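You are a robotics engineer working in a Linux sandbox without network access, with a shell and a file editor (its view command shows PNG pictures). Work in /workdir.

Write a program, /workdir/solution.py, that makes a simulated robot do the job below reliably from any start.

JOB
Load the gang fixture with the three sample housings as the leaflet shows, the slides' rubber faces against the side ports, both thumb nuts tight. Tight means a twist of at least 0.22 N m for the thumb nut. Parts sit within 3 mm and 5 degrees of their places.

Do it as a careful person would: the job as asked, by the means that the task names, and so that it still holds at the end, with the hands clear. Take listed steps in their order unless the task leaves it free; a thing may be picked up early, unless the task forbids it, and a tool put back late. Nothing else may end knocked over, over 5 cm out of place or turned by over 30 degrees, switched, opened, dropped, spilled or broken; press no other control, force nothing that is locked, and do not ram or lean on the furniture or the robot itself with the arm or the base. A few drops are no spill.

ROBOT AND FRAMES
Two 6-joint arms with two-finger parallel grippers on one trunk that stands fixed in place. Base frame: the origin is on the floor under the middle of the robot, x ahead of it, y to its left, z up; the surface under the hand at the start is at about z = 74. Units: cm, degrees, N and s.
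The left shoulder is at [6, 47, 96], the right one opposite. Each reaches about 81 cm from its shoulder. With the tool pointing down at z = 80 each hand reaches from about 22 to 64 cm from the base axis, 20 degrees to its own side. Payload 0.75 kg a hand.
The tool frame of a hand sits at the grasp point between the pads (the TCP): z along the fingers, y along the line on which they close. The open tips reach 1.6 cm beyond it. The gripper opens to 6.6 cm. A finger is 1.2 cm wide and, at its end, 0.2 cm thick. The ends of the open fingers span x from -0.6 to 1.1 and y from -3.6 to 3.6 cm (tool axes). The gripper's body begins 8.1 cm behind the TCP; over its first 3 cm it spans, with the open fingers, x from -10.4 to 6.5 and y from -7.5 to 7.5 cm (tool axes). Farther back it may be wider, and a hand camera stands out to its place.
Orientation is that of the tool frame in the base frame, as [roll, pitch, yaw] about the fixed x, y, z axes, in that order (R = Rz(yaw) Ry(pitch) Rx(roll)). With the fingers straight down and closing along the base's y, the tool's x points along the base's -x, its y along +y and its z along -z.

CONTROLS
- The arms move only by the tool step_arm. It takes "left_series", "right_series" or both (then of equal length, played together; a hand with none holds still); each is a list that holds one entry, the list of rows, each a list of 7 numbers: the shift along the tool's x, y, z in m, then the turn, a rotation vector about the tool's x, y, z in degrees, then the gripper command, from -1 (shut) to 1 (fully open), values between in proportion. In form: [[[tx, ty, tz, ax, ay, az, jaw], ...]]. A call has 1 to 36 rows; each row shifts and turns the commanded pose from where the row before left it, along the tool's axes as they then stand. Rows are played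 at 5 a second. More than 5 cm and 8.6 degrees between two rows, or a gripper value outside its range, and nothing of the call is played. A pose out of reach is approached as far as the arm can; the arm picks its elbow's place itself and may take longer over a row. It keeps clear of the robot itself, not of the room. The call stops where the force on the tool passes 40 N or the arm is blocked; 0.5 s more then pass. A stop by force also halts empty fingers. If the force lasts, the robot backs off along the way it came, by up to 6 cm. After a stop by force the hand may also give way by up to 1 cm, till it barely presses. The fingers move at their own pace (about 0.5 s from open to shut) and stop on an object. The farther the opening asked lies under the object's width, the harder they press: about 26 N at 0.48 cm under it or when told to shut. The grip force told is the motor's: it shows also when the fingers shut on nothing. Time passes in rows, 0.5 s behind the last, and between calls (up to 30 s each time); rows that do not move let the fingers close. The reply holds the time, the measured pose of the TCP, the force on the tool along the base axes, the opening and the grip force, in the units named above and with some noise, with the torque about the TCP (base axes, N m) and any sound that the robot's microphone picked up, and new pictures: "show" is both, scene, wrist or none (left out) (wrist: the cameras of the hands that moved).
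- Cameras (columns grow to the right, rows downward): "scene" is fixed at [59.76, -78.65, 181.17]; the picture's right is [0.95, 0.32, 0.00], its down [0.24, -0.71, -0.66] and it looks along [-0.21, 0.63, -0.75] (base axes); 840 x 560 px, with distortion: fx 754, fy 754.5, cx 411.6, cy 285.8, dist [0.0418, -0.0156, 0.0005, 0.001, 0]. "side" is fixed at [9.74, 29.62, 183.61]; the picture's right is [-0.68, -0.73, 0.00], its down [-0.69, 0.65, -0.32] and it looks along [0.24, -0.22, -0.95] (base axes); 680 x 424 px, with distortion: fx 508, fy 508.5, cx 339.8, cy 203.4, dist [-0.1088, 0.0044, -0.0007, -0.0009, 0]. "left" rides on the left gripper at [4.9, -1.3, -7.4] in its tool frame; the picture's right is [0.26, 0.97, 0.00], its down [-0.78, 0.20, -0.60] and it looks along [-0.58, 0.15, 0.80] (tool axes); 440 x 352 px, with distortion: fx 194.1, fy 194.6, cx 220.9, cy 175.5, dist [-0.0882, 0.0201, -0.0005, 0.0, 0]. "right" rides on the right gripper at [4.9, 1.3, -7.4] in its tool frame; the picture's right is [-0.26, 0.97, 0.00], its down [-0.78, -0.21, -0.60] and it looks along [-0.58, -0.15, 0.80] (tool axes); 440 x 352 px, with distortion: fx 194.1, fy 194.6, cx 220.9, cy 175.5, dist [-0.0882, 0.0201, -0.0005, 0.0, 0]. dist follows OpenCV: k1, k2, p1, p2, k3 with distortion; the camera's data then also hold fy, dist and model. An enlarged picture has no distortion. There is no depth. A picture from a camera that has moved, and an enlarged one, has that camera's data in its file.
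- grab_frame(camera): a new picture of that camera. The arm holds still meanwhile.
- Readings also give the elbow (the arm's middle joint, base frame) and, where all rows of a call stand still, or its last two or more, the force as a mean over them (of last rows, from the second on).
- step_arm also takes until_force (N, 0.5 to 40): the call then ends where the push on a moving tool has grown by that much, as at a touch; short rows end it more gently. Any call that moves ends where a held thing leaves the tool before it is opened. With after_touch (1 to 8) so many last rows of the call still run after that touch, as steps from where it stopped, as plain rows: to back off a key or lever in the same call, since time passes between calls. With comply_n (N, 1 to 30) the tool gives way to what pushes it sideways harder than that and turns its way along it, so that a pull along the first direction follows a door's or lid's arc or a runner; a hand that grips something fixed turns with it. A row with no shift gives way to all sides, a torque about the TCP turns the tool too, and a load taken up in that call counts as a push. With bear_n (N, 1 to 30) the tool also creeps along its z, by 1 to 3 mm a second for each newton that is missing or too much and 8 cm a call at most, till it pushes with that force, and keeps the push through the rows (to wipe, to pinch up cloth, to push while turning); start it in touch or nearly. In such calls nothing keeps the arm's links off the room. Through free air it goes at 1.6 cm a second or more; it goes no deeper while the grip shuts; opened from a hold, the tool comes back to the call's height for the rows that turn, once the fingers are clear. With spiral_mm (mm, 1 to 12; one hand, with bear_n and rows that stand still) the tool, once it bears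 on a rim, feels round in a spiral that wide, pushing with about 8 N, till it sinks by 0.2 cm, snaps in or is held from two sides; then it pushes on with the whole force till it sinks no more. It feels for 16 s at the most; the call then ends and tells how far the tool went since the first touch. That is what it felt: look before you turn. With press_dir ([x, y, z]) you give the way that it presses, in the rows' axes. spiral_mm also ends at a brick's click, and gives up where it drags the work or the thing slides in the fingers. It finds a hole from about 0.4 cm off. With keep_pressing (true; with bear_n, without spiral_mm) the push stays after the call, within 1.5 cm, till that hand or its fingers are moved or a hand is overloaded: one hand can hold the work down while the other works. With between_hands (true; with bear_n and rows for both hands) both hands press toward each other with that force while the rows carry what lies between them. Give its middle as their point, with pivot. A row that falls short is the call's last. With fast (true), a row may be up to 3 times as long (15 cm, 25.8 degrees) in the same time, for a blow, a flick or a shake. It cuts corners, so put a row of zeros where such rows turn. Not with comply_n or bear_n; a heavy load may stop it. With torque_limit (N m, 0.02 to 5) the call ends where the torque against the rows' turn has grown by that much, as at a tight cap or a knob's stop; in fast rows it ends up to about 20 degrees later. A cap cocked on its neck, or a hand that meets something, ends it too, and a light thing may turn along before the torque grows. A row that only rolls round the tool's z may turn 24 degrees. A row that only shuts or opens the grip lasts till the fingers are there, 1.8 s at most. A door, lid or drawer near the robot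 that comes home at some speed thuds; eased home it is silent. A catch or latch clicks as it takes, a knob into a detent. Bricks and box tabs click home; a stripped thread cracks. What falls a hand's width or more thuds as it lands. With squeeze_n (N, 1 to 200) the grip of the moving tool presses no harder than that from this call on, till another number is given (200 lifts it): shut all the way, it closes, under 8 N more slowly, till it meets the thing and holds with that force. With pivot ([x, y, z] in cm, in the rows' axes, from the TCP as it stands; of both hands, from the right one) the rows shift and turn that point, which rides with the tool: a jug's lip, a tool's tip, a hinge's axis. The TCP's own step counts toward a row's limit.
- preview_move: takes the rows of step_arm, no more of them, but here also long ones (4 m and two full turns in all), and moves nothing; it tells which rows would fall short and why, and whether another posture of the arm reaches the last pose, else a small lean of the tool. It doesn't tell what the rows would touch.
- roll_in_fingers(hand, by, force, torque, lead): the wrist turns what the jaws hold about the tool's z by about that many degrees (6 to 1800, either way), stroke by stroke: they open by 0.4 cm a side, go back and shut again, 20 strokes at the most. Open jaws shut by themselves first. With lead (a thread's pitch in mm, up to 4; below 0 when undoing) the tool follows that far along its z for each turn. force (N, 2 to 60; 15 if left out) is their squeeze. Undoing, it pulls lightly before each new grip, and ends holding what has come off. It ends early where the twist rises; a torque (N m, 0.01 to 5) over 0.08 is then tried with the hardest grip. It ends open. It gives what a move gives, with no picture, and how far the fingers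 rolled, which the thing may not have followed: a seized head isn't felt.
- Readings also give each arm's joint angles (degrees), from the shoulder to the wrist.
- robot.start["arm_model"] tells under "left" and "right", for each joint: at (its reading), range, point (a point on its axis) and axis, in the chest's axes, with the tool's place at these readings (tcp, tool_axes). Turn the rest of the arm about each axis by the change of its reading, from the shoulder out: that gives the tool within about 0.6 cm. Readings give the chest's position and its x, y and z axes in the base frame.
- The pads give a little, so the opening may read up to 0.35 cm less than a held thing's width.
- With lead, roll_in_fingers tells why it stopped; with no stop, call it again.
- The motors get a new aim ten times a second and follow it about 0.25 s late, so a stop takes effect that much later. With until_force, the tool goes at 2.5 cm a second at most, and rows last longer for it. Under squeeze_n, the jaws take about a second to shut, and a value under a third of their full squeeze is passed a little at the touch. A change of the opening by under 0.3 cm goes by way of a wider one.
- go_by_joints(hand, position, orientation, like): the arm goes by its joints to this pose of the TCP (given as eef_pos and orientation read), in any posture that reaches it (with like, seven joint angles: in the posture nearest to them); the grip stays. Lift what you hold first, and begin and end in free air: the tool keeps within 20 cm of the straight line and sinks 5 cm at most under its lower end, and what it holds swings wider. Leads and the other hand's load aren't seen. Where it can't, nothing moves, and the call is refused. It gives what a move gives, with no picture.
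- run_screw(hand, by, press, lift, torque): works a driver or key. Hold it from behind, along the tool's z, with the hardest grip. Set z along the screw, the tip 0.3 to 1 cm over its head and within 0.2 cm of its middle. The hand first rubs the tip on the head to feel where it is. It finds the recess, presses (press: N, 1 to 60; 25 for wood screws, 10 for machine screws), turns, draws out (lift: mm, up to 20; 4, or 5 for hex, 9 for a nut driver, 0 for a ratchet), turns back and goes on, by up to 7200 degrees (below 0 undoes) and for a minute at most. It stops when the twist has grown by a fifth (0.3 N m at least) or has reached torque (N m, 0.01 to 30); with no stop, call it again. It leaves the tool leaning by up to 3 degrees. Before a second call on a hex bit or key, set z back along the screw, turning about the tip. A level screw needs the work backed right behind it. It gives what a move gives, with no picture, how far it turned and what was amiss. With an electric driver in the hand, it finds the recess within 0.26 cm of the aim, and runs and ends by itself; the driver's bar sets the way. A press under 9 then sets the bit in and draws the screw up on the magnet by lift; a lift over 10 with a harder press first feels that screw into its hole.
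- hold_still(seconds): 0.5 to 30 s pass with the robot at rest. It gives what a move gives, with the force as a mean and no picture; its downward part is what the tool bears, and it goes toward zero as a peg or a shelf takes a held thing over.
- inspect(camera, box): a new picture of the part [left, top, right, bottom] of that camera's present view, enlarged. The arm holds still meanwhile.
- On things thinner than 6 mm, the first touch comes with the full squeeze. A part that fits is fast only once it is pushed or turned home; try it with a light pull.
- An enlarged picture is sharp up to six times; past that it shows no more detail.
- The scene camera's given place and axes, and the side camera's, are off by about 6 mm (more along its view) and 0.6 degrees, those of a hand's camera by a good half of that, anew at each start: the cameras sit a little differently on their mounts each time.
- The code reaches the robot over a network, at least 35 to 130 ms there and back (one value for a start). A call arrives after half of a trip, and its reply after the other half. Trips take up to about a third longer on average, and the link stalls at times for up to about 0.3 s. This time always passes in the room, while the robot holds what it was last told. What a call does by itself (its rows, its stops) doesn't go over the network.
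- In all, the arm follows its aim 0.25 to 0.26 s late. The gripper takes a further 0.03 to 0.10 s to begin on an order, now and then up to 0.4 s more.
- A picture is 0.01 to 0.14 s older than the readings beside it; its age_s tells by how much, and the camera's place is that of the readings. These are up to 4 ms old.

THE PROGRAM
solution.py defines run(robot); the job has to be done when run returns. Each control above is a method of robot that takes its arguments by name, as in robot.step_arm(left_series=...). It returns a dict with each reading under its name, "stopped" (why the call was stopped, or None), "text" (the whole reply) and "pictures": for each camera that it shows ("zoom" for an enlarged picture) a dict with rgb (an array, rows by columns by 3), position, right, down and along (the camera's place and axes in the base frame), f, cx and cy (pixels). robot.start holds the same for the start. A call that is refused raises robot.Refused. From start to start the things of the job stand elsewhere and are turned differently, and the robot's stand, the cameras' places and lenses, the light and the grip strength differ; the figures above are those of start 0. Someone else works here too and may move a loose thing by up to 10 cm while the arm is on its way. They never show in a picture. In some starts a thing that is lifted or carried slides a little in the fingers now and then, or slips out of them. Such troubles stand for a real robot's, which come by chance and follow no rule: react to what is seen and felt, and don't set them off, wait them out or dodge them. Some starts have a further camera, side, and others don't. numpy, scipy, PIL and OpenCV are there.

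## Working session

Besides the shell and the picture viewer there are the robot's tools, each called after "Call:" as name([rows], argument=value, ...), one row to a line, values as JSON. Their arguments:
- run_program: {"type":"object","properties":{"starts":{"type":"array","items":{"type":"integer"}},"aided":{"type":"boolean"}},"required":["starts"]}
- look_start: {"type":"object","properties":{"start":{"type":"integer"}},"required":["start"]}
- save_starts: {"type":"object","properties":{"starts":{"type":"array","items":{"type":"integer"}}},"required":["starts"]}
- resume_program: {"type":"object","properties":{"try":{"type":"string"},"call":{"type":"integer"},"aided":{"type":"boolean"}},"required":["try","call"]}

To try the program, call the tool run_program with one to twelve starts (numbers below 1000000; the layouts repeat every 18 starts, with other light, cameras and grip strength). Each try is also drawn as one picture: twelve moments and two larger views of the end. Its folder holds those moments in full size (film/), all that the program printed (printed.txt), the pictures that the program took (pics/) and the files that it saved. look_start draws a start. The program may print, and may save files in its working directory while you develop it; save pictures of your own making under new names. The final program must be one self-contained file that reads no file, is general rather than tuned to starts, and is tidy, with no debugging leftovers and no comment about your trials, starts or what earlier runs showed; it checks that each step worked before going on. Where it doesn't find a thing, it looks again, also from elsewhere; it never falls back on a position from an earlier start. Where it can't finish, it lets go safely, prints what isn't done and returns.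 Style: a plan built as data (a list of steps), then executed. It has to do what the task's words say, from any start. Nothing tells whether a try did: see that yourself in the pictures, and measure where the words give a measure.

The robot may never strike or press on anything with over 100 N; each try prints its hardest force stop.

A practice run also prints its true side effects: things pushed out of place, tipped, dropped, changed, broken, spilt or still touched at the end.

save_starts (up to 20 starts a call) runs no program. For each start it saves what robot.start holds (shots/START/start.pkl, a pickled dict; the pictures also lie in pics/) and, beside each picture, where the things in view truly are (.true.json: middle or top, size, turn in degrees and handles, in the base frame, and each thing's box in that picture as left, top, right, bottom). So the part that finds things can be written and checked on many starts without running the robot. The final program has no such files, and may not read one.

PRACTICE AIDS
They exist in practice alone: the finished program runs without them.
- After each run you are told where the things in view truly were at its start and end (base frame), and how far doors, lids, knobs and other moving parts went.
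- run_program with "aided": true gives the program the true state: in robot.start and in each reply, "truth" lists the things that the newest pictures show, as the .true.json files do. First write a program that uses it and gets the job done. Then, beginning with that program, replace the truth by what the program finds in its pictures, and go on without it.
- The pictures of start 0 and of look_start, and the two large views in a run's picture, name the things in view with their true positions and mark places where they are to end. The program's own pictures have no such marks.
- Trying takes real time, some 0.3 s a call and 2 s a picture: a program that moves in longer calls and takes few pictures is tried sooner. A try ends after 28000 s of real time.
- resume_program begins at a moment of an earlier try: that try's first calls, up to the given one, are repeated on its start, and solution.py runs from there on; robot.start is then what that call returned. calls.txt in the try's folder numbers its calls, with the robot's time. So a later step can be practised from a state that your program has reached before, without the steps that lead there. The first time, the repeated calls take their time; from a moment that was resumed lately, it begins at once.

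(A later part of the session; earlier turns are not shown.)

```bash
cd /workdir && cat src/a_geom.py src/b_fit.py
```

```text
from copy import copy
from functools import cache, cached_property, partial

import cv2
import numpy as np
from scipy.spatial import ConvexHull, KDTree
from scipy.spatial.transform import Rotation

# ---------------------------------------------------------------- geometry

PIXEL_ORIGIN = 0.5
X, Y, UP = np.eye(3)


def turn(vector):
    """Rotation matrix of a rotation vector in degrees."""
    return cv2.Rodrigues(np.radians(np.asarray(vector, float)))[0]


def turn_of(R):
    """Rotation vector, in degrees, of a rotation matrix."""
    return np.degrees(cv2.Rodrigues(np.ascontiguousarray(R, float))[0].ravel())


def spin(axis, angle):
    """Rotation matrices about a coordinate axis."""
    i, j, angle = (axis + 1) % 3, (axis + 2) % 3, np.radians(angle)
    R = np.zeros(np.shape(angle) + (3, 3))
    R[..., axis, axis] = 1
    R[..., i, i] = R[..., j, j] = np.cos(angle)
    R[..., j, i], R[..., i, j] = np.sin(angle), -np.sin(angle)
    return R


rot_x, rot_y, rot_z = (partial(spin, axis) for axis in range(3))


def pose(position=(0, 0, 0), R=np.eye(3)):
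    T = np.zeros(np.broadcast_shapes(np.shape(position)[:-1], np.shape(R)[:-2]) + (4, 4))
    T[..., :3, :3], T[..., :3, 3], T[..., 3, 3] = R, position, 1
    return T


def inverse(T):
    return np.linalg.inv(T)


def apply(T, points):
    return np.asarray(points, float) @ T[:3, :3].T + T[:3, 3]


def apply_each(poses, points):
    return points @ np.swapaxes(poses[..., :3, :3], -1, -2) + poses[..., None, :3, 3]


def shifted(T, shift):
    return pose(T[..., :3, 3] + shift, T[..., :3, :3])


def twisted(T, twist, centre):
    """T turned about centre by twist[3:] (degrees), then shifted by twist[:3]."""
    R = turn(twist[3:])
    return pose(R @ (T[:3, 3] - centre) + centre + twist[:3], R @ T[:3, :3])


def twist_between(A, B, centre):
    """The twist about centre that takes pose A to pose B."""
    D = B @ inverse(A)
    return np.r_[apply(D, centre) - centre, turn_of(D[:3, :3])]


def circle(count):
    a = np.linspace(0, 2 * np.pi, count, endpoint=False)
    return np.stack([np.cos(a), np.sin(a), 0 * a], 1)


def unit(v):
    v = np.asarray(v, float)
    return v / np.maximum(np.linalg.norm(v, axis=-1, keepdims=True), 1e-9)


def norm(v):
    return float(np.linalg.norm(v))


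def heading(v):
    return float(np.degrees(np.arctan2(v[1], v[0])))


def wrap(angle):
    return (angle + 180.0) % 360.0 - 180.0


def angle_between(a, b):
    return float(np.degrees(np.arccos(np.clip(unit(a) @ unit(b), -1, 1))))


def align(a, b):
    """The smallest rotation that takes direction a to direction b."""
    return turn(unit(np.cross(a, b)) * angle_between(a, b))


def both_ways(*angles):
    return sorted({sign * angle for angle in angles for sign in (-1, 1)})


def within(values, limits, softness):
    """1 for values well within the limits, 0 for those well outside."""
    return np.clip(np.minimum(values - limits[0], limits[1] - values) / softness + 0.5, 0, 1)


def thinned(points, spacing):
    return points[np.unique(np.round(points / spacing), axis=0, return_index=True)[1]]


def spread_out(points, count):
    """So many of the points, each as far as can be from those before it."""
    chosen, apart = [], 99 - np.linalg.norm(points - points.mean(0), axis=1)
    for _ in range(count):
        chosen.append(points[apart.argmax()])
        apart = np.minimum(apart, np.linalg.norm(points - chosen[-1], axis=1))
    return np.array(chosen)


# ---------------------------------------------------------------- bodies, pictures and model fitting

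def box_corners(x, y, z):
    return np.array([[a, b, c] for a in x for b in y for c in z], float)


class Bulk:
    """A set of convex bodies, each given by its bounding planes and a sphere around it."""

    SIDES = 16

    def __init__(self, hulls=()):
        self.planes = np.zeros((len(hulls), self.SIDES, 4))
        self.middles, self.radii = np.zeros((len(hulls), 3)), np.zeros(len(hulls))
        for k, corners in enumerate(hulls):
            planes = np.unique(ConvexHull(corners).equations.round(4), axis=0)
            self.planes[k] = np.resize(planes, (self.SIDES, 4))
            self.middles[k] = (corners.min(0) + corners.max(0)) / 2
            self.radii[k] = np.linalg.norm(corners - self.middles[k], axis=1).max()

    @staticmethod
    def of(planes, middles, radii):
        bulk = Bulk()
        bulk.planes, bulk.middles, bulk.radii = planes, middles, radii
        return bulk

    def at(self, T):
        return Bulk.of(self.planes @ inverse(T), apply(T, self.middles), self.radii)

    def grown(self, margin):
        return Bulk.of(self.planes - [0, 0, 0, margin], self.middles, self.radii + margin)

    def __add__(self, other):
        return Bulk.of(np.vstack([self.planes, other.planes]), np.vstack([self.middles, other.middles]),
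                       np.r_[self.radii, other.radii])

    def hides(self, eye, points, skin=0.02):
        """Which points lie behind one of the bodies as seen from the eye."""
        rays, towards = points - eye, self.middles - eye
        abreast = unit(rays) @ towards.T
        along = np.clip(abreast, 0, np.linalg.norm(rays, axis=1, keepdims=True))
        point, body = np.nonzero((towards ** 2).sum(1) + along * (along - 2 * abreast) < self.radii ** 2)
        start = (self.planes @ np.r_[eye, 1] + skin)[body]
        rate = (self.planes[body, :, :3] @ rays[point, :, None])[..., 0] + 1e-12
        at = -start / rate
        through = np.where(rate < 0, at, 0).max(1, initial=0) < np.where(rate > 0, at, 1).min(1, initial=1)
        return np.bincount(point[through], minlength=len(points)) > 0

    def gaps(self, points, limit):
        """Each point's distance from the bodies, at most limit; negative inside."""
        low, high = points.min(0) - limit, points.max(0) + limit
        near = np.nonzero(np.linalg.norm(self.middles - np.clip(self.middles, low, high), axis=1) < self.radii)[0]
        middles = self.middles[near]
        apart = (points ** 2).sum(1)[:, None] - 2 * points @ middles.T + (middles ** 2).sum(1)
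        point, body = np.nonzero(apart < (self.radii[near] + limit) ** 2)
        planes = self.planes[near[body]]
        gaps = np.full(len(points), float(limit))
        np.minimum.at(gaps, point, ((planes[..., :3] @ points[point, :, None])[..., 0] + planes[..., 3]).max(1))
        return gaps


class View:
    """A picture with its camera; T is the camera's pose (x right, y down, z along)."""

    def __init__(self, picture):
        u, _, vt = np.linalg.svd(np.array([picture["right"], picture["down"], picture["along"]], float).T)
        self.T = pose(picture["position"], u @ vt)
        self.rgb = np.asarray(picture["rgb"])
        self.size = np.array(self.rgb.shape[1::-1])
        self.f = np.array([picture["f"], picture.get("fy", picture["f"])], float)
        self.centre = np.array([picture["cx"], picture["cy"]], float) - PIXEL_ORIGIN
        self.dist = np.array(picture.get("dist", [0] * 5), float)
        self.blockers, self.blurred = Bulk(), {}

    @property
    def eye(self):
        return self.T[:3, 3]

    def project(self, points):
        c = (np.asarray(points, float) - self.eye) @ self.T[:3, :3]
        depth = np.maximum(c[..., 2], 1e-3)
        x, y = c[..., 0] / depth, c[..., 1] / depth
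        k1, k2, p1, p2, k3 = self.dist
        r = np.minimum(x * x + y * y, 3.0)
        g = 1 + r * (k1 + r * (k2 + r * k3))
        flat = np.stack([x * g + 2 * p1 * x * y + p2 * (r + 2 * x * x),
                         y * g + p1 * (r + 2 * y * y) + 2 * p2 * x * y], -1)
        return flat * self.f + self.centre

    def inside(self, pixels, margin=0):
        return ((pixels >= margin) & (pixels <= self.size - 1 - margin)).all(-1)

    def rays(self, pixels):
        pixels = np.asarray(pixels, float)
        flat = ((pixels - self.centre) / self.f).reshape(-1, 1, 2)
        flat = cv2.undistortPoints(flat, np.eye(3), self.dist).reshape(pixels.shape)
        return unit(np.concatenate([flat, np.ones_like(flat[..., :1])], -1) @ self.T[:3, :3].T)

    def on_level(self, pixels, z):
        rays = self.rays(pixels)
        return self.eye + rays * (z - self.eye[2]) / np.minimum(rays[..., 2:], -1e-3)

    def sees(self, points, margin=3):
        points = np.atleast_2d(points)
        seen = self.inside(self.project(points), margin)
        seen[seen] = ~self.blockers.hides(self.eye, points[seen])
        return seen

    def pixel_size(self, point):
        return max(float((point - self.eye) @ self.T[:3, 2]), 4.0) / self.f[0]

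    def colours(self, table):
        """Hue, saturation and lightness of each pixel, relative to the table's colour."""
        levels = np.log(cv2.GaussianBlur(self.rgb.astype(np.float32), (0, 0), 0.8) + 8) - table
        red, blue = levels[..., 0] - levels[..., 1], levels[..., 2] - levels[..., 1]
        return np.degrees(np.arctan2(blue, red)), np.hypot(red, blue), levels.mean(-1)

    def edge_peaks(self, pixels, normals, reach, scale, count=5):
        """Offsets along the normals at which the picture has edges, and how clear these are (0 to 1)."""
        if scale not in self.blurred:
            image = cv2.GaussianBlur(np.log(self.rgb.astype(np.float32) + 18), (0, 0), 0.8 * scale)
            thin = image[::scale, ::scale][::3]
            noise = np.percentile(np.sqrt(((thin[:, 2:] - thin[:, :-2]) ** 2).mean(-1)), 45)
            self.blurred[scale] = image, max(float(noise), 0.004 * np.sqrt(scale))
        image, noise = self.blurred[scale]
        steps = np.arange(-reach - 2, reach + 3)
        at = pixels[:, None] + scale * steps[:, None] * normals[:, None]
        along = scale * normals[:, None, ::-1] * [1.5, -1.5]
        profile = sum(sample(image, at + k * along) for k in (-1, 0, 1)) / 3
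        size = np.sqrt(((profile[:, 2:] - profile[:, :-2]) ** 2).mean(-1)) / noise
        left, mid, right = size[:, :-2], size[:, 1:-1], size[:, 2:]
        peak = (mid >= left) & (mid > right) & (mid > 1.8)
        offsets = steps[2:-2] + np.where(peak, 0.5 * (left - right) / np.minimum(left - 2 * mid + right, -1e-6), 0)
        merits = np.where(peak, mid / (mid + 5), 0)
        best = np.argsort(-merits, 1)[:, :count]
        return np.take_along_axis(offsets, best, 1), np.take_along_axis(merits, best, 1)


def sample(image, pixels):
    pixels = np.asarray(pixels, np.float32)
    grid = pixels.reshape(len(pixels), -1, 2)
    values = cv2.remap(image, grid, None, cv2.INTER_LINEAR, borderMode=cv2.BORDER_REPLICATE)
    return values.reshape(pixels.shape[:-1] + image.shape[2:])


class Shape:
    """Edges and bulk of a rigid thing in its own frame."""

    def __init__(self):
        self.lines, self.rings, self.cones, self.hulls = [], [], [], []

    @cached_property
    def bulk(self):
        return Bulk(self.hulls)

    @cached_property
    def corners(self):
        return np.vstack(self.hulls or [np.reshape(self.lines, (-1, 3))])

    @cached_property
    def middle(self):
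        return (self.corners.min(0) + self.corners.max(0)) / 2

    def body(self, corners):
        self.hulls.append(np.asarray(corners, float))
        return self

    def line(self, start, end):
        return self.outline([start, end], closed=False)

    def outline(self, corners, closed=True):
        corners = np.asarray(corners, float)
        self.lines += list(zip(corners, np.roll(corners, -1, 0)))[:len(corners) - (not closed)]
        return self

    def prism(self, face, sweep, edges=True):
        face = np.asarray(face, float)
        if edges:
            self.outline(face).outline(face + sweep)
            self.lines += list(zip(face, face + sweep))
        return self.body(np.vstack([face, face + sweep]))

    def box(self, x, y, z, edges=True):
        face = [[x[0], y[0], z[0]], [x[1], y[0], z[0]], [x[1], y[1], z[0]], [x[0], y[1], z[0]]]
        return self.prism(face, UP * (z[1] - z[0]), edges)

    def ring(self, centre, radius, axis=UP):
        self.rings.append((np.asarray(centre, float), radius, align(UP, axis)))
        return self

    def rounding(self, origin, radius, span, axis, facing):
        """A rounded edge: the quarter of a cylinder around the direction facing."""
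        base = np.asarray(origin, float) + np.multiply(axis, span[0])
        self.cones.append((base, radius, radius, span[1] - span[0], align(UP, axis), unit(facing)))
        return self

    def lathe(self, origin, profile, axis=UP, rings=None):
        """A turned body; profile lists (radius, height) from one end on, rings those that show as edges."""
        origin, axis, R = np.asarray(origin, float), np.asarray(axis, float), align(UP, axis)
        around = circle(14) @ R.T
        for k in range(len(profile)) if rings is None else rings:
            self.ring(origin + axis * profile[k][1], profile[k][0], axis)
        for (r0, h0), (r1, h1) in zip(profile, profile[1:]):
            if h1 - h0 > 1e-3:
                self.cones.append((origin + axis * h0, r0, r1, h1 - h0, R, None))
                self.body(np.vstack([origin + axis * h0 + r0 * around, origin + axis * h1 + r1 * around]))
        return self

    def edges(self, eye, spacing):
        """Points on the edges and outlines, with their tangents."""
        lines = list(self.lines)
        for base, r0, r1, height, R, facing in self.cones:
            e = R.T @ (eye - base)
            reach = (r0 + (r1 - r0) * e[2] / height) / max(np.hypot(e[0], e[1]), 1e-6)
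            for side in (-1, 1) if abs(reach) < 0.97 else ():
                a = np.arctan2(e[1], e[0]) + side * np.arccos(reach)
                out = R @ [np.cos(a), np.sin(a), 0]
                if facing is None or out @ facing > 0.7:
                    lines.append((base + r0 * out, base + r1 * out + R[:, 2] * height))
        lines = np.reshape(lines, (-1, 2, 3))
        spans = lines[:, 1] - lines[:, 0]
        counts = (np.linalg.norm(spans, axis=1) / spacing + 0.2).astype(int)
        line = np.repeat(np.arange(len(lines)), counts)
        shares = (np.arange(len(line)) - (np.cumsum(counts) - counts)[line] + 0.5) / counts[line]
        points, tangents = [lines[line, 0] + spans[line] * shares[:, None]], [unit(spans)[line]]
        for centre, radius, R in self.rings:
            around = circle(max(10, int(2 * np.pi * radius / spacing)))
            points.append(centre + radius * around @ R.T)
            tangents.append(np.cross(UP, around) @ R.T)
        return np.vstack(points), np.vstack(tangents)

    def visible_edges(self, view, T, step):
        """Edge points (own frame) that the view shows about step pixels apart, their pixels and normals."""
        eye = apply(inverse(T), view.eye)
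        points, tangents = self.edges(eye, step * view.pixel_size(apply(T, self.middle)))
        keep = view.sees(apply(T, points))
        keep[keep] = ~self.bulk.hides(eye, points[keep])
        points, tangents = points[keep], tangents[keep]
        pixels = view.project(apply(T, points))
        along = unit(view.project(apply(T, points + 0.01 * tangents)) - pixels)
        return points, pixels, along[:, ::-1] * [1, -1]


class Fit:
    """A shape's pose, fitted from T0, with the information that the pictures gave and the edge points that they show."""

    def __init__(self, T0, prior, centre, T, information=np.zeros((6, 6)), count=0.0, total=1.0):
        self.T0, self.prior, self.centre, self.T, self.information = T0, prior, centre, T, information
        self.count, self.share, self.merit = count, count / total, count - 0.4 * (total - count)

    def surprise(self):
        twist = twist_between(self.T0, self.T, self.centre)
        return twist @ self.prior @ twist

    def tempered(self, view):
        """Allow for the model's own faults: what the picture shows only faintly is left as in T0."""
        weight = min(1, 25 / (self.count + 1) * (view.pixel_size(self.centre) / 0.03) ** 2)
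        pull = (self.information + self.prior) @ twist_between(self.T0, self.T, self.centre)
        self.T = twisted(self.T0, np.linalg.solve(self.information + self.prior / weight, pull), self.centre)
        return self


def edge_rows(view, shape, T, centre, step):
    """A shape's visible edge pixels, their normals, and how a twist about centre moves them along these."""
    points, pixels, normals = shape.visible_edges(view, T, step)
    points = apply(T, points)
    slopes = ((view.project(points + 0.01 * np.eye(3)[:, None]) - pixels) * normals).sum(-1).T / 0.01
    return pixels, normals, np.hstack([slopes, np.radians(np.cross(points - centre, slopes))])


def settle(J, offsets, merits, prior, bias, starts, widths):
    """From each start, pull the model's edges onto the nearest edges found; gives the best outcome."""
    squares = (J[:, :, None] * J[:, None]).reshape(len(J), 36)
    steps = starts
    for width in widths:
        miss = offsets.T[:, None].astype(np.float32) - (steps @ J.T).astype(np.float32)
        pulls = (merits.T[:, None].astype(np.float32) * np.exp(-0.5 * (miss / float(width)) ** 2)) ** 2 + 1e-12
        total = pulls.sum(0)
        weights, aims = np.sqrt(total), (pulls * miss).sum(0) / total + steps @ J.T
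        quality = weights.sum(1) / 4 - 0.5 * ((steps + bias) @ prior * (steps + bias)).sum(1)
        keep = np.argsort(-quality)[:max(4, int(0.7 * len(steps)))]
        weights, aims = weights[keep] / (2 * width) ** 2, aims[keep]
        information = (weights @ squares).reshape(-1, 6, 6)
        steps = np.linalg.solve(information + prior, ((weights * aims) @ J - prior @ bias)[..., None])[..., 0]
    return steps[0], information[0]


def fit_shape(views, shape, T0, spread, centre=None, start=None, tries=60):
    """Move a shape from T0 till its edges lie on those of the pictures.

    spread gives the expected errors of T0 as a twist about centre: six deviations or a covariance.
    """
    centre = apply(T0, shape.middle) if centre is None else centre
    spread = np.asarray(spread, float)
    prior = np.diag(spread ** -2.0) if spread.ndim == 1 else np.linalg.inv(spread)
    T, doubt = (T0, np.linalg.inv(prior)) if start is None else (start, np.linalg.inv(prior) / 3)
    random, failed = np.random.default_rng(0), Fit(T0, prior, centre, T0)
    J = np.vstack([edge_rows(view, shape, T, centre, 8)[2] for view in views])
    if len(J) < 4:
        return failed
    scale = 2 ** int(np.clip(np.log2(np.sqrt((J @ doubt * J).sum(1).mean()) / 2.5 + 1e-6), 0, 3))
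    stages = [(scale, 12)] + [(scale >> k, 7) for k in range(1, 4) if scale >> k] + [(1, 5), (1, 2)]
    for number, (scale, reach) in enumerate(stages):
        bias = twist_between(T0, T, centre)
        edges = [(view, *edge_rows(view, shape, T, centre + bias[:3], 4 * scale)) for view in views]
        rows = [(J / scale, *view.edge_peaks(pixels, normals, reach, scale, min(reach, 5)))
                for view, pixels, normals, J in edges if len(J)]
        if not rows:
            return failed
        J, offsets, merits = (np.vstack(part) for part in zip(*rows))
        starts, widths = np.zeros((1, 6)), (1.0, 0.8, 0.7, 0.6, 0.6)
        if reach > 2:
            if number:
                doubt = np.linalg.inv(prior + J.T @ J / len(J) * (6 / reach) ** 2)
            starts = np.vstack([starts, random.normal(size=(tries, 6)) @ np.linalg.cholesky(doubt).T])
            widths = np.geomspace(0.25 * reach, 0.8, 9)
        few = slice(None, None, 1 + len(J) // 450 if reach > 2 else 1)
        step, information = settle(J[few], offsets[few], merits[few], prior, bias, starts, widths)
        T = twisted(T, step, centre + bias[:3])
    on_edge = ((np.abs(offsets - (J @ step)[:, None]) < 1.1) & (merits > 0.33)).any(1)
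    alike = np.concatenate([KDTree(pixels).query_ball_point(pixels, 2.5, return_length=True) for _, pixels, _, _ in edges])
    return Fit(T0, prior, centre, T, information, (on_edge / alike).sum(), (1 / alike).sum())


def hunt_shape(views, shape, T0, spread, centre):
    """The best of many fits, begun all over the range that the spread (a covariance) allows."""
    twists = np.random.default_rng(0).normal(size=(15, 6)) @ np.linalg.cholesky(spread).T
    starts = [None] + [twisted(T0, twist, centre) for twist in twists]
    fits = [fit_shape(views, shape, T0, spread, centre, start, 100) for start in starts]
    return max(fits, key=lambda fit: fit.merit - 0.004 * fit.count * fit.surprise())


def swing_shape(views, shape, T0, spread, centre, axis):
    """The best of many fits, each with the shape turned by another angle about an axis through the centre."""
    fits = {angle: fit_shape(views, shape, twisted(T0, np.r_[0, 0, 0, angle * axis], centre), spread, centre)
            for angle in both_ways(0, 1.5, 3, 5, 7, 9.5, 12, 15, 18, 22, 26)}
    return fits[max(fits, key=lambda angle: fits[angle].merit - 0.002 * fits[angle].count * abs(angle))]
```

```bash
cd /workdir && cat src/c_models.py src/d_find.py
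```

```text
# ---------------------------------------------------------------- the things of the job (cm)
# All places are given in the fixture's frame, in which the table top lies at z = 0.

PLATE, FLOOR = 1.4, 2.2
NESTS = (9.0, 0.0, -9.0)
STUDS = (15.5, -15.5)
PORT_X = -1.03
STUD_TOP = PLATE + 13.28
PORT = np.array([0.53, 0.0, 7.94])


def fixture_shape():
    """Origin under the plate's middle; the slots lie toward +x."""
    s, h = Shape(), PLATE
    s.box((-9, 9), (-18, 18), (h - 1.2, h))
    s.outline([[-8.79, -5.53, h], [-7.46, -5.53, h], [-7.46, 5.53, h], [-8.79, 5.53, h]])
    for x, y, _ in box_corners((-7.5, 7.5), (-16.5, 16.5), (0,)):
        s.ring([x, y, h + 0.03], 0.43)
    for y in STUDS:
        s.lathe([PORT_X, y, h], [(0.8, 0), (0.8, 10.98), (0.4, 10.98), (0.4, 13.13), (0.28, 13.28)], rings=(1, 4))
    for y in NESTS:
        for k in (-1, 1):
            wall = (3.61, 0), (3.61, 2.55), (2.99, 2.55), (2.72, 2.26), (2.72, 0)
            s.prism([[-7.14, y + k * a, h + b] for a, b in wall], 12.82 * X)
            guide = (3.61, 0), (3.61, 4.75), (2.53, 4.75), (2.26, 4.39), (2.26, 0)
            s.prism([[5.99, y + k * a, h + b] for a, b in guide], 1.28 * X)
        for half, wall in ((2.72, ((-7.14, 0), (-7.14, 1.62), (-6.58, 1.62), (-6.27, 1.26), (-6.27, 0))),
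                           (3.61, ((5.68, 0), (5.68, 2.84), (5.95, 3.39), (5.99, 3.39), (5.99, 0))),
                           (3.61, ((8.09, 0), (8.09, 6.53), (7.58, 6.53), (7.27, 6.04), (7.27, 0)))):
            s.prism([[a, y - half, h + b] for a, b in wall], 2 * half * Y)
        s.box((-6.27, 5.68), (y - 2.72, y + 2.72), (h, FLOOR), edges=False)
        s.box((0.68, 5.68), (y - 2.72, y + 2.72), (h, h + 2.13), edges=False)
        s.line([0.68, y - 2.72, h + 2.13], [0.68, y + 2.72, h + 2.13])
    return s


def port_shape():
    """The top port of a housing, in the housing's frame."""
    return Shape().lathe(PORT * X, [(1.47, 6.2), (1.47, PORT[2])], rings=(1,)).ring(PORT, 1.11)


def housing_shape():
    """Origin under the middle; the side port points along +x, the open shroud with the contacts along -x."""
    s = port_shape()
    tube = [(1.13, 1.85), (1.81, 3.53), (1.81, 6.98), (1.96, 6.98), (1.96, 7.4)]
    s.lathe(6.98 * UP, tube, X, rings=(3, 4)).ring([7.4, 0, 6.98], 1.49, X)
    s.body(np.vstack([box_corners((-4.7, -1.06), (-1.08, 1.08), (6.2, 8.03)),
                      box_corners((-4.7, -1.53), (-1.55, 1.55), (6.2, 8.03)),
                      box_corners((-4.7, -1.53), (-1.08, 1.08), (8.49,))]))
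    s.rounding([-1.53, 0, 8.03], 0.47, (-1.08, 1.08), Y, [1, 0, 1])
    s.lathe([-4.53, 0, 9.65], [(0.73, -1.08), (0.73, -0.68)], Y)
    s.ring([-4.53, -1.08, 9.65], 0.36, Y).ring([-4.53, -0.68, 9.65], 0.36, Y)
    s.box((-4.75, 2.33), (-2.1, 2.1), (3.17, 6.28), edges=False)
    s.outline([[-4.75, -2.1, 6.28], [2.33, -2.1, 6.28], [2.33, 2.1, 6.28], [-4.75, 2.1, 6.28]], closed=False)
    base = [[x, k * y, 1.6] for k in (-1, 1) for x, y in ((-4.6, 2.55), (6.5, 2.55), (7.13, 1.95))]
    s.prism(base, 1.57 * UP, edges=False).box((-4.0, 0.0), (-2.55, 2.55), (0, 1.6), edges=False)
    s.box((-7.28, -4.7), (-1.3, 1.3), (9.07, 9.19), edges=False).box((-5.0, -4.7), (-1.3, 1.3), (1.43, 9.07), edges=False)
    s.outline([[-7.28, -1.3, 9.19], [-7.28, 1.3, 9.19], [-4.7, 1.3, 9.19], [-4.7, -1.3, 9.19]])
    for x, y, z in ((7.13, 1.95, 1.75), (7.13, 1.95, 3.17), (-7.28, 1.13, 9.07)):
        s.line([x, -y, z], [x, y, z])
    s.line([-6.52, 0.85, 2.2], [-6.52, 0.85, 8.97])
    for z in 8.03 - 0.883 * np.arange(7):
        s.outline([[-6.58, 0.155 * a, z + 0.155 * b] for a, b in ((-1, -1), (-1, 1), (1, 1), (1, -1))])
    for k in (-1, 1):
        s.rounding([0, 1.08 * k, 8.03], 0.47, (-4.5, -1.53), X, [0, k, 1])
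        s.rounding([-1.53, 1.08 * k, 0], 0.47, (6.2, 8.03), UP, [1, k, 0])
        s.lathe([-6.98, 0.91 * k, 9.19], [(0.16, 0), (0.16, 0.33)], rings=(1,))
        s.line([-7.28, 1.13 * k, 6.53], [-7.28, 1.55 * k, 6.53])
        for inner, low, high in ((1.13, 6.71, 9.33), (1.55, 1.43, 6.71)):
            s.box((-7.36, -7.17), (k * inner, k * (inner + 0.275)), (low, high))
            s.box((-7.28, -4.75), (k * (inner + 0.03), k * (inner + 0.17)), (low, min(high - 0.04, 9.07)), edges=False)
        for x0, x1, y, z in ((2.33, 5.9, 1.88, 6.28), (-3.8, 0, 2.55, 0), (1.8, 6.5, 2.55, 1.75),
                             (-3.8, 6.5, 2.55, 3.17), (-7.17, -4.75, 1.8, 6.68)):
            s.line([x0, k * y, z], [x1, k * y, z])
    return s


def slide_shape():
    """Origin under the middle; the rubber faces -x."""
    return Shape().box((-0.6, 0.6), (-2.19, 2.19), (0, 10.6)).ring([-0.61, 0, 7.0], 2.1, X)


def sleeve_shape():
    profile = [(0.9, 0), (1.1, 0.4), (1.1, 0.84), (1.4, 0.84), (1.4, 1.78), (1.33, 1.85)]
    return Shape().lathe([0, 0, 0], profile, rings=(0, 3, 4)).ring(1.85 * UP, 0.75).ring(-0.001 * UP, 0.58)


def nipple_shape():
    profile = [(0.4, 0), (0.56, 0.35), (0.56, 1.21), (1.1, 1.21), (1.1, 2.5), (0.5, 2.5), (0.5, 3.2), (0.3, 3.7)]
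    return Shape().lathe([0, 0, 0], profile, rings=(0, 3, 4)).ring(3.7 * UP, 0.2)


def nut_shape():
    profile = [(0.82, 0), (0.82, 0.6), (1.65, 0.6), (1.62, 1.8)]
    return Shape().lathe([0, 0, 0], profile, rings=(0, 2, 3)).ring(1.8 * UP, 0.43)


def bar_shape():
    """Origin under the middle; the length lies along y."""
    s = Shape().box((-1.5, 1.5), (-17, 17), (0, 1.2))
    for y, z, _ in box_corners(NESTS + STUDS, (0, 1.2), (0,)):
        s.ring([0, y, z], 0.48 if y in STUDS else 0.65)
    return s


def finger_shape():
    """The edges of the open fingers, in the tool frame."""
    s = Shape()
    for k in (-1, 1):
        for line in (((1.55, 3.58, -2.0), (0.82, 3.3, 1.62), (-0.19, 3.3, 1.62), (-1.58, 3.62, -3.0)),
                     ((0.8, 3.55, -2.55), (0.39, 3.3, -0.33), (-0.5, 3.54, -3.0)),
                     ((0.82, 3.41, 1.62), (1.6, 4.82, -2.0))):
            s.outline(np.multiply(line, [1, k, 1]), closed=False)
    return s


def leaflet_shape():
    """Origin at the middle of the lower front edge; the print faces -x."""
    s = Shape().outline([[0, -21, 0.5], [15, -21, 26.5], [15, 21, 26.5], [0, 21, 0.5]])
    return s.prism([[-0.3, -21, 0], [15, -21, 26.5], [16, -21, 24.5], [2, -21, 0]], 42 * Y, edges=False)


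def surface_points(hulls, spacing):
    points = []
    for corners in hulls:
        for a, b, c in corners[ConvexHull(corners).simplices]:
            steps = np.linspace(0, 1, 2 + int(max(norm(b - a), norm(c - b), norm(c - a)) / spacing * 1.5))
            u, v = np.array(np.meshgrid(steps, steps))[:, steps[:, None] + steps < 1.001, None]
            points.append(a + u * (b - a) + v * (c - a))
    return thinned(np.vstack(hulls + points), spacing)


class Gripper:
    """The gripper's shape in the tool frame at one opening."""

    FINGER = np.array([(0.85, 0, 1.62), (-0.22, 0, 1.62), (0.85, 0.2, 1.62), (-0.22, 0.2, 1.62),
                       (2.1, 0.3, -4.1), (-2.3, 0.4, -5.1), (2.0, 2.2, -3.6), (-2.3, 2.3, -5.1)])

    def __init__(self, sign, width):
        carriage = box_corners((-2.5, 2.7), (0.35, 3.0), (-7.6, -4.4))
        jaws = [(part + width / 2 * Y) * [1, k, 1] for part in (self.FINGER, carriage) for k in (-1, 1)]
        rail = ((-1.9, 1.9), (-7.5, 7.5), (-10.2, -7.65)), ((-3.4, 3.2), (-6.3, 6.3), (-11, -9))
        camera = (4.3, 6.5), (1.3 * sign - 1.2, 1.3 * sign + 1.2), (-9.4, -6.9)
        block = (-10.9, -6), (-2.2, 2.2), (-14.5, -9.45)
        wrist = ((-6, 2.7), (-2.7, 2.7), (-16, -10)), ((-4, 4), (-4, 4), (-24, -16))
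        hulls = jaws + [box_corners(*limits) for limits in (*rail, camera, block, *wrist)]
        self.fingers = Bulk(jaws).grown(0.12)
        self.corners, self.tips, self.body = np.vstack(hulls), surface_points(hulls[:2], 0.6), surface_points(hulls, 1.5)
        self.tips, self.body = self.tips[self.tips[:, 2] > -2], self.body[self.body[:, 2] < -1.5]


gripper = cache(Gripper)


class Grip:
    """A way to hold a thing: the tool's pose in the thing's frame, with the fingertips down to a given level.

    A loose grip is good for moving a thing about the table, but not for seating it. With a standoff, the
    fingers first stop that far short of their level.
    """

    def __init__(self, place, level, width, yaw, tilt, depth=0.4, cost=0.0, lean=0.0, across=0.3, loose=False, standoff=0.0):
        self.width, self.cost, self.loose, self.standoff = width, cost, loose, standoff
        self.pad = np.array([across, 0, 1.62 - depth])
        R = rot_z(yaw) @ rot_x(lean) @ rot_y(180 - tilt)
        height = level + depth * abs(R[2, 2]) + 0.55 * abs(R[2, 0]) + (width + PLAY) / 2 * abs(R[2, 1])
        self.T = pose(np.r_[place, height] - R @ self.pad, R)

    def changed(self, T, loose):
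        grip = copy(self)
        grip.T, grip.loose = T, loose or self.loose
        return grip


class Kind:
    """A kind of thing: its shape, its colour, the ways it can rest on the table and those to grip it.

    The colour is given by limits on hue, saturation and lightness, all relative to the table's.
    """

    def __init__(self, name, shape, hue, saturation, lightness, turns=1, lying=(), grips=()):
        self.name, self.shape = name, shape
        self.grips = [grip for grip in grips if shape.bulk.gaps(apply(grip.T, gripper(0, grip.width + PLAY).body), 1).min() > 0.25]
        self.hue, self.saturation, self.lightness = hue, saturation, lightness
        self.symmetries = pose(R=rot_z(np.arange(turns) * 360 / turns))
        self.size = float(np.ptp(shape.corners, axis=0).max())
        self.rests = []
        for R in (np.eye(3), *lying):
            self.rests.append(pose(-np.r_[(R @ shape.middle)[:2], (shape.corners @ R[2]).min()], R))

    def __str__(self):
        return self.name

    def probes(self, rest):
        """Points inside the thing as it rests so, and points just beside it."""
        margin, corners, bulk = 0.5 + 0.05 * self.size, apply(rest, self.shape.corners), self.shape.bulk.at(rest)
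        points = np.random.default_rng(0).uniform(corners.min(0) - margin * (X + Y), corners.max(0) + margin * (X + Y), (9000, 3))
        gaps = bulk.gaps(points, 2 * margin)
        beside = ~bulk.grown(0.3 * margin).hides(1000 * UP, points - 50 * UP) & (gaps < margin)
        return spread_out(points[gaps < -0.05][:200], 48), spread_out(points[beside][:300], 64)

    @cached_property
    def surface(self):
        return surface_points(self.shape.hulls, 1.0)

    def tint(self, colours):
        hue, saturation, lightness = colours
        return (within(hue, self.hue, 8) * within(saturation, self.saturation, 0.06)
                * within(lightness, self.lightness, 0.2))


def round_grips(level, width, **options):
    tilts = both_ways(0, 10, 20, 28, 35, 42, 49, 56, 72, 90, 108, 130, 140, 180)
    return [Grip((0, 0), level, width, 0, tilt, **options) for tilt in tilts]


def end_grips(length):
    """Grips from end to end on a round thing that lies on its side."""
    return [Grip((0, 0), -PLAY / 2, length, yaw, 0, 0.55, 2, lean, loose=True) for yaw in (0, 7.5) for lean in (-90, 90)]


def shroud_grips():
    """Grips on the top of a housing's shroud, from either side: they set a fallen housing on its foot."""
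    return [Grip((x, 0.55 * side), 8.5 + 0.3 * (tilt > 75), width, yaw, -side * np.sign(yaw) * tilt, 0.5, 2 + 2 * (tilt > 75),
                 loose=True, standoff=0.45)
            for side, x, width in ((1, -6.03, 2.75), (-1, -5.58, 3.7)) for yaw in (-90, 90) for tilt in (30, 38, 45, 52, 60, 73, 90)]


def flat_grips():
    """Grips on either end of a slide that lies flat; those on its lower end serve to turn it."""
    grips = [Grip((-0.4 * k * np.sign(tilt), 0), 8.8, 4.38, 90 - 90 * k, tilt, 0.5, 2, loose=abs(tilt) > 60)
             for k in (-1, 1) for tilt in both_ways(36, 45, 54, 72, 90, 108, 126)]
    return grips + [grip.changed(end_over(10.6) @ grip.T, True) for grip in grips]


def end_over(length):
    return pose(length * UP, rot_x(180))


PLAY = 1.0
TILTS = both_ways(0, 8, 16, 23, 30, 36, 42, 48)
ROUND = dict(turns=24, lying=(rot_y(90), rot_y(180)))
ANY = (-999, 999)
HOUSING = Kind("housing", housing_shape(), (-105, -50), (0.11, 0.55), (-0.6, 9), lying=(rot_x(93), rot_x(-93), rot_y(11.5)),
               grips=[Grip((-2.6, 0), 6.65, 3.08, yaw, tilt, 0.8) for yaw in (0, 180) for tilt in TILTS] + shroud_grips())
SLIDE = Kind("slide", slide_shape(), (-28, 15), (0.45, 9), ANY, lying=(rot_y(90), rot_y(-90), rot_x(90), rot_x(-90)),
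             grips=[Grip((0, 0), 9.25, 1.2, yaw, tilt, 0.5) for yaw in (-90, 90) for tilt in TILTS]
             + [Grip((0, 0), 8.8, 4.38, yaw, tilt, 0.7) for yaw in (0, 180) for tilt in TILTS + both_ways(54, 60)]
             + [Grip((0, 0), 8.95, 4.5, yaw + skew, tilt, 1.1, 1 + (skew / 12) ** 2) for yaw in (0, 180)
                for skew in both_ways(9, 16, 20, 25) for tilt in both_ways(42, 48, 53, 56)] + flat_grips())
SLEEVE = Kind("sleeve", sleeve_shape(), (-62, -32), (0.55, 9), ANY, **ROUND, grips=round_grips(1.1, 2.8) + end_grips(1.85))
NIPPLE = Kind("nipple", nipple_shape(), (-95, -62), (0.45, 9), ANY, **ROUND, grips=round_grips(1.55, 2.2) + end_grips(3.7)
              + [Grip((0, 0), 2.62, 1.0, yaw, tilt, 0.3, 2, loose=True) for yaw in (0, 7.5) for tilt in both_ways(*range(28, 57, 4))])
NUT = Kind("nut", nut_shape(), ANY, (-9, 0.3), (-9, -0.7), **ROUND, grips=round_grips(0.6, 3.28, loose=True) + end_grips(1.8)
           + [Grip((0, 0), 0.5, 3.28, 0, tilt, 0.6, abs(tilt), across=0) for tilt in both_ways(0, 1.5, 3, 4.5, 6)])
BAR = Kind("bar", bar_shape(), (110, 165), (0.3, 9), ANY, turns=2,
           grips=[Grip((0, y), 0.12, 3.0, 90, tilt, 0.5, 1.5 * abs(y) + abs(lean) / 3, lean, loose=bool(lean))
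                  for y in both_ways(0, 1, 2, 3) for tilt in TILTS for lean in both_ways(0, 7) if not lean * tilt])
FIXTURE = Kind("fixture", fixture_shape(), ANY, (-9, 0.3), (-9, -0.55))
NEST_BLOCK = Kind("nests", Shape().box((-7.1, 8.1), (-12.6, 12.6), (PLATE, 4.0)), ANY, (-9, 0.3), (-9, -0.55))
LEAFLET = Kind("leaflet", leaflet_shape(), ANY, (-9, 0.25), (0.15, 9))
SLIDE_HOLDER = Kind("slide holder", Shape().box((-6.8, 6.8), (-3.2, 3.2), (0, 3)), ANY, (-9, 0.2), (0.2, 9), turns=2)
NIPPLE_HOLDER = Kind("nipple holder", Shape().box((-6.8, 6.8), (-2, 2), (0, 2)), ANY, (-9, 0.2), (0.2, 9), turns=2)
HOLDERS = {SLIDE: SLIDE_HOLDER, NIPPLE: NIPPLE_HOLDER}
BLOCKED = Kind("blocked place", Shape().box((-4, 4), (-4, 4), (0, 0.1)), ANY, ANY, ANY)
PORT_RIM = port_shape()
PORT_RIM.hulls = HOUSING.shape.hulls


# ---------------------------------------------------------------- finding things by colour and shape

WORK_AREA = np.array([[-25.0, -52.0], [32.0, 49.0]])


def grid(area, step):
    """Points on the table, step apart."""
    x, y = np.meshgrid(*(np.arange(low, high, step) for low, high in np.transpose(area)))
    return np.stack([x.ravel(), y.ravel(), np.zeros(x.size)], 1)


def table_colour(views):
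    points = grid(WORK_AREA * [0.8, 0.9], 2.0)
    seen = [sample(view.rgb, view.project(points[view.sees(points)])) for view in views if view.sees(points).any()]
    return np.log(np.percentile(np.vstack(seen), 58, axis=0) + 8).astype(np.float32)


class Evidence:
    """Where some pictures show the colour of a kind of thing that rests in a given way."""

    def __init__(self, kind, rest, views):
        self.kind, self.rest, self.views, self.images = kind, rest, views, []
        self.inside, self.beside = kind.probes(rest)
        for view in views:
            image = kind.tint(view.colours(view.hand.table_colour))
            pixels = np.stack(np.meshgrid(*(np.linspace(0, n - 1, n // 6) for n in view.size)), -1)
            ends = view.on_level(pixels, self.inside[:, 2].mean()).reshape(-1, 3)
            hidden = view.blockers.hides(view.eye, ends).reshape(pixels.shape[:2])
            image[cv2.resize(hidden.astype(np.float32), tuple(view.size)) > 0.2] = np.nan
            self.images.append(np.pad(image, 1, constant_values=np.nan))

    def at(self, points):
        """For each picture, how well these points show the colour; NaN where it doesn't show them."""
        values = []
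        for view, image in zip(self.views, self.images):
            pixels = np.clip(view.project(points) + 1.5, 0, view.size + 1).astype(int)
            values.append(image[pixels[..., 1], pixels[..., 0]])
        return np.array(values)

    def cover(self, points):
        values = self.at(points)
        counts = np.isfinite(values).sum(0)
        shares = np.nansum(values, 0) / (counts + 0.01)
        return (shares ** 2.5).sum(-1) / np.sqrt((counts > 0).sum(-1) * points.shape[-2] + 0.01)

    def rate(self, places):
        """How well the colour fills the thing at these places, less how much of it lies beside."""
        spill = np.nan_to_num(np.fmin.reduce(self.at(apply_each(places, self.beside))))
        return self.cover(apply_each(places, self.inside)) - spill.mean(-1)

    def search(self, area, count):
        """The best few distinct poses in which the thing could rest within the area, with their ratings."""
        kind, random = self.kind, np.random.default_rng(0)
        step, widest = min(0.45 + 0.06 * kind.size, 1.5), (20 if kind is LEAFLET else 180)
        seeds = grid(area, step)
        covers = self.cover(seeds[:, None] + self.inside[:10] * UP)
        seeds = seeds[covers > max(0.1, np.sort(covers)[-500:][0])]
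        turning = len(kind.symmetries) < 3 or abs(self.rest[2, 2]) < 0.9
        turn_step = (10 if kind.size > 20 else 20 if kind.size > 5 else 45) * turning
        places = pose(seeds[:, None], rot_z(np.arange(-widest, widest, turn_step) if turning else [0.0])).reshape(-1, 4, 4)
        ratings = np.concatenate([[]] + [self.rate(places[k:k + 1000]) for k in range(0, len(places), 1000)])
        found = []
        while len(found) < count and ratings.max(initial=0) > 0.1:
            first = T = places[ratings.argmax()]
            for scale in (1, 0.7, 0.4, 0.2):
                steps = np.vstack([np.zeros(4), scale * random.normal(size=(30, 4))])
                trials = T @ pose(steps[:, :3] * [0.6 * step, 0.6 * step, 0], rot_z(steps[:, 3] * turn_step / 2))
                rated = self.rate(trials)
                T = trials[rated.argmax()]
            found.append((float(rated.max()), T @ self.rest))
            for near in (first, T):
                alike = abs(places[:, :3, 0] @ near[:3, 0]) > 0.8
                ratings[alike & (np.linalg.norm(places[:, :3, 3] - near[:3, 3], axis=1) < 2.1 * step)] = 0
        return found


def nearness(eye, points):
    return np.minimum(1, 34 / np.linalg.norm(points - eye, axis=-1)) ** 3


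def nearest_views(views, points):
    return sorted(views, key=lambda view: -(view.sees(points) * nearness(view.eye, points)).sum())[:4]


def recognise(kind, area, views, others, level=0.0, enough=0.9):
    """A score and the pose for the most convincing thing of a kind that the views show clear of the others."""
    best, best_score, best_rating = None, 0.0, 0.0
    shift, swing = 0.3 + 0.025 * kind.size, 3 + 3 * (kind.size < 20) + 8 * (kind.size < 5)
    for rest in shifted(np.array(kind.rests), level * UP):
        evidence = Evidence(kind, rest, views)
        for rating, rough in evidence.search(area, 8 if kind.size < 40 else 14):
            if rating < best_rating - 0.1:
                break
            near = nearest_views(views, apply(rough @ inverse(rest), evidence.inside))
            for flip in (0, 180) if kind is HOUSING or abs(rest[2, 2]) < 0.5 else (0,):
                start = twisted(rough, np.r_[0, 0, 0, 0, 0, flip], apply(rough, kind.shape.middle))
                fit = fit_shape(near, kind.shape, start, [shift, shift, 0.3, 0.4, 0.4, swing], tries=100)
                place = fit.T @ inverse(rest)
                rating, convincing = float(evidence.rate(place[None])[0]), fit.share > 0.55 and fit.count > 20
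                score = fit.share + 0.3 * rating - 0.3 * (not convincing)
                clear = (others.gaps(apply(place, evidence.inside), 1) < 0).mean() < 0.15
                if score > 0.7 and clear: log("   candidate", kind.name, fit.T[:3, 3], round(heading(fit.T[:, 0])), rating, fit.share, fit.count, score, clear)
                if clear and score > best_score:
                    flat = pose(place[:3, 3] * [1, 1, place[2, 3] > 0], rot_z(heading(place[:, 0])))
                    best, best_score, best_rating = flat @ rest, score, rating * convincing
        if best_score > enough:
            break
    return best_score, best


def recognise_aslant(kind, T, views):
    """A score and the pose for a thing that leans on something, somewhere about the pose T."""
    views, middle = nearest_views(views, apply(T, kind.shape.corners)), apply(T, kind.shape.middle)
    fit = hunt_shape(views, kind.shape, T, np.diag([0.4, 0.4, 0.6, 90, 90, 50]), middle)
    fit = fit_shape(views, kind.shape, fit.T, [0.2, 0.2, 0.2, 3, 3, 3])
    return fit.share + 0.15 * (fit.count > 100), fit.T


RUBBER = 1.2 * circle(8) @ rot_y(90) + [-0.66, 0, 7]


def rubber_shown(T, views):
    """From -1 (red) to 1 (black): what the views show where a slide in this pose has its rubber."""
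    spot, votes = apply(T, RUBBER), [0.0]
    for view in views:
        seen = view.sees(spot) & (unit(spot - view.eye) @ T[:3, 0] > 0.25)
        if seen.any():
            colours = view.colours(view.hand.table_colour)
            votes += list(sample(NUT.tint(colours) - SLIDE.tint(colours), view.project(spot[seen])).ravel())
    return float(np.mean(votes))
```

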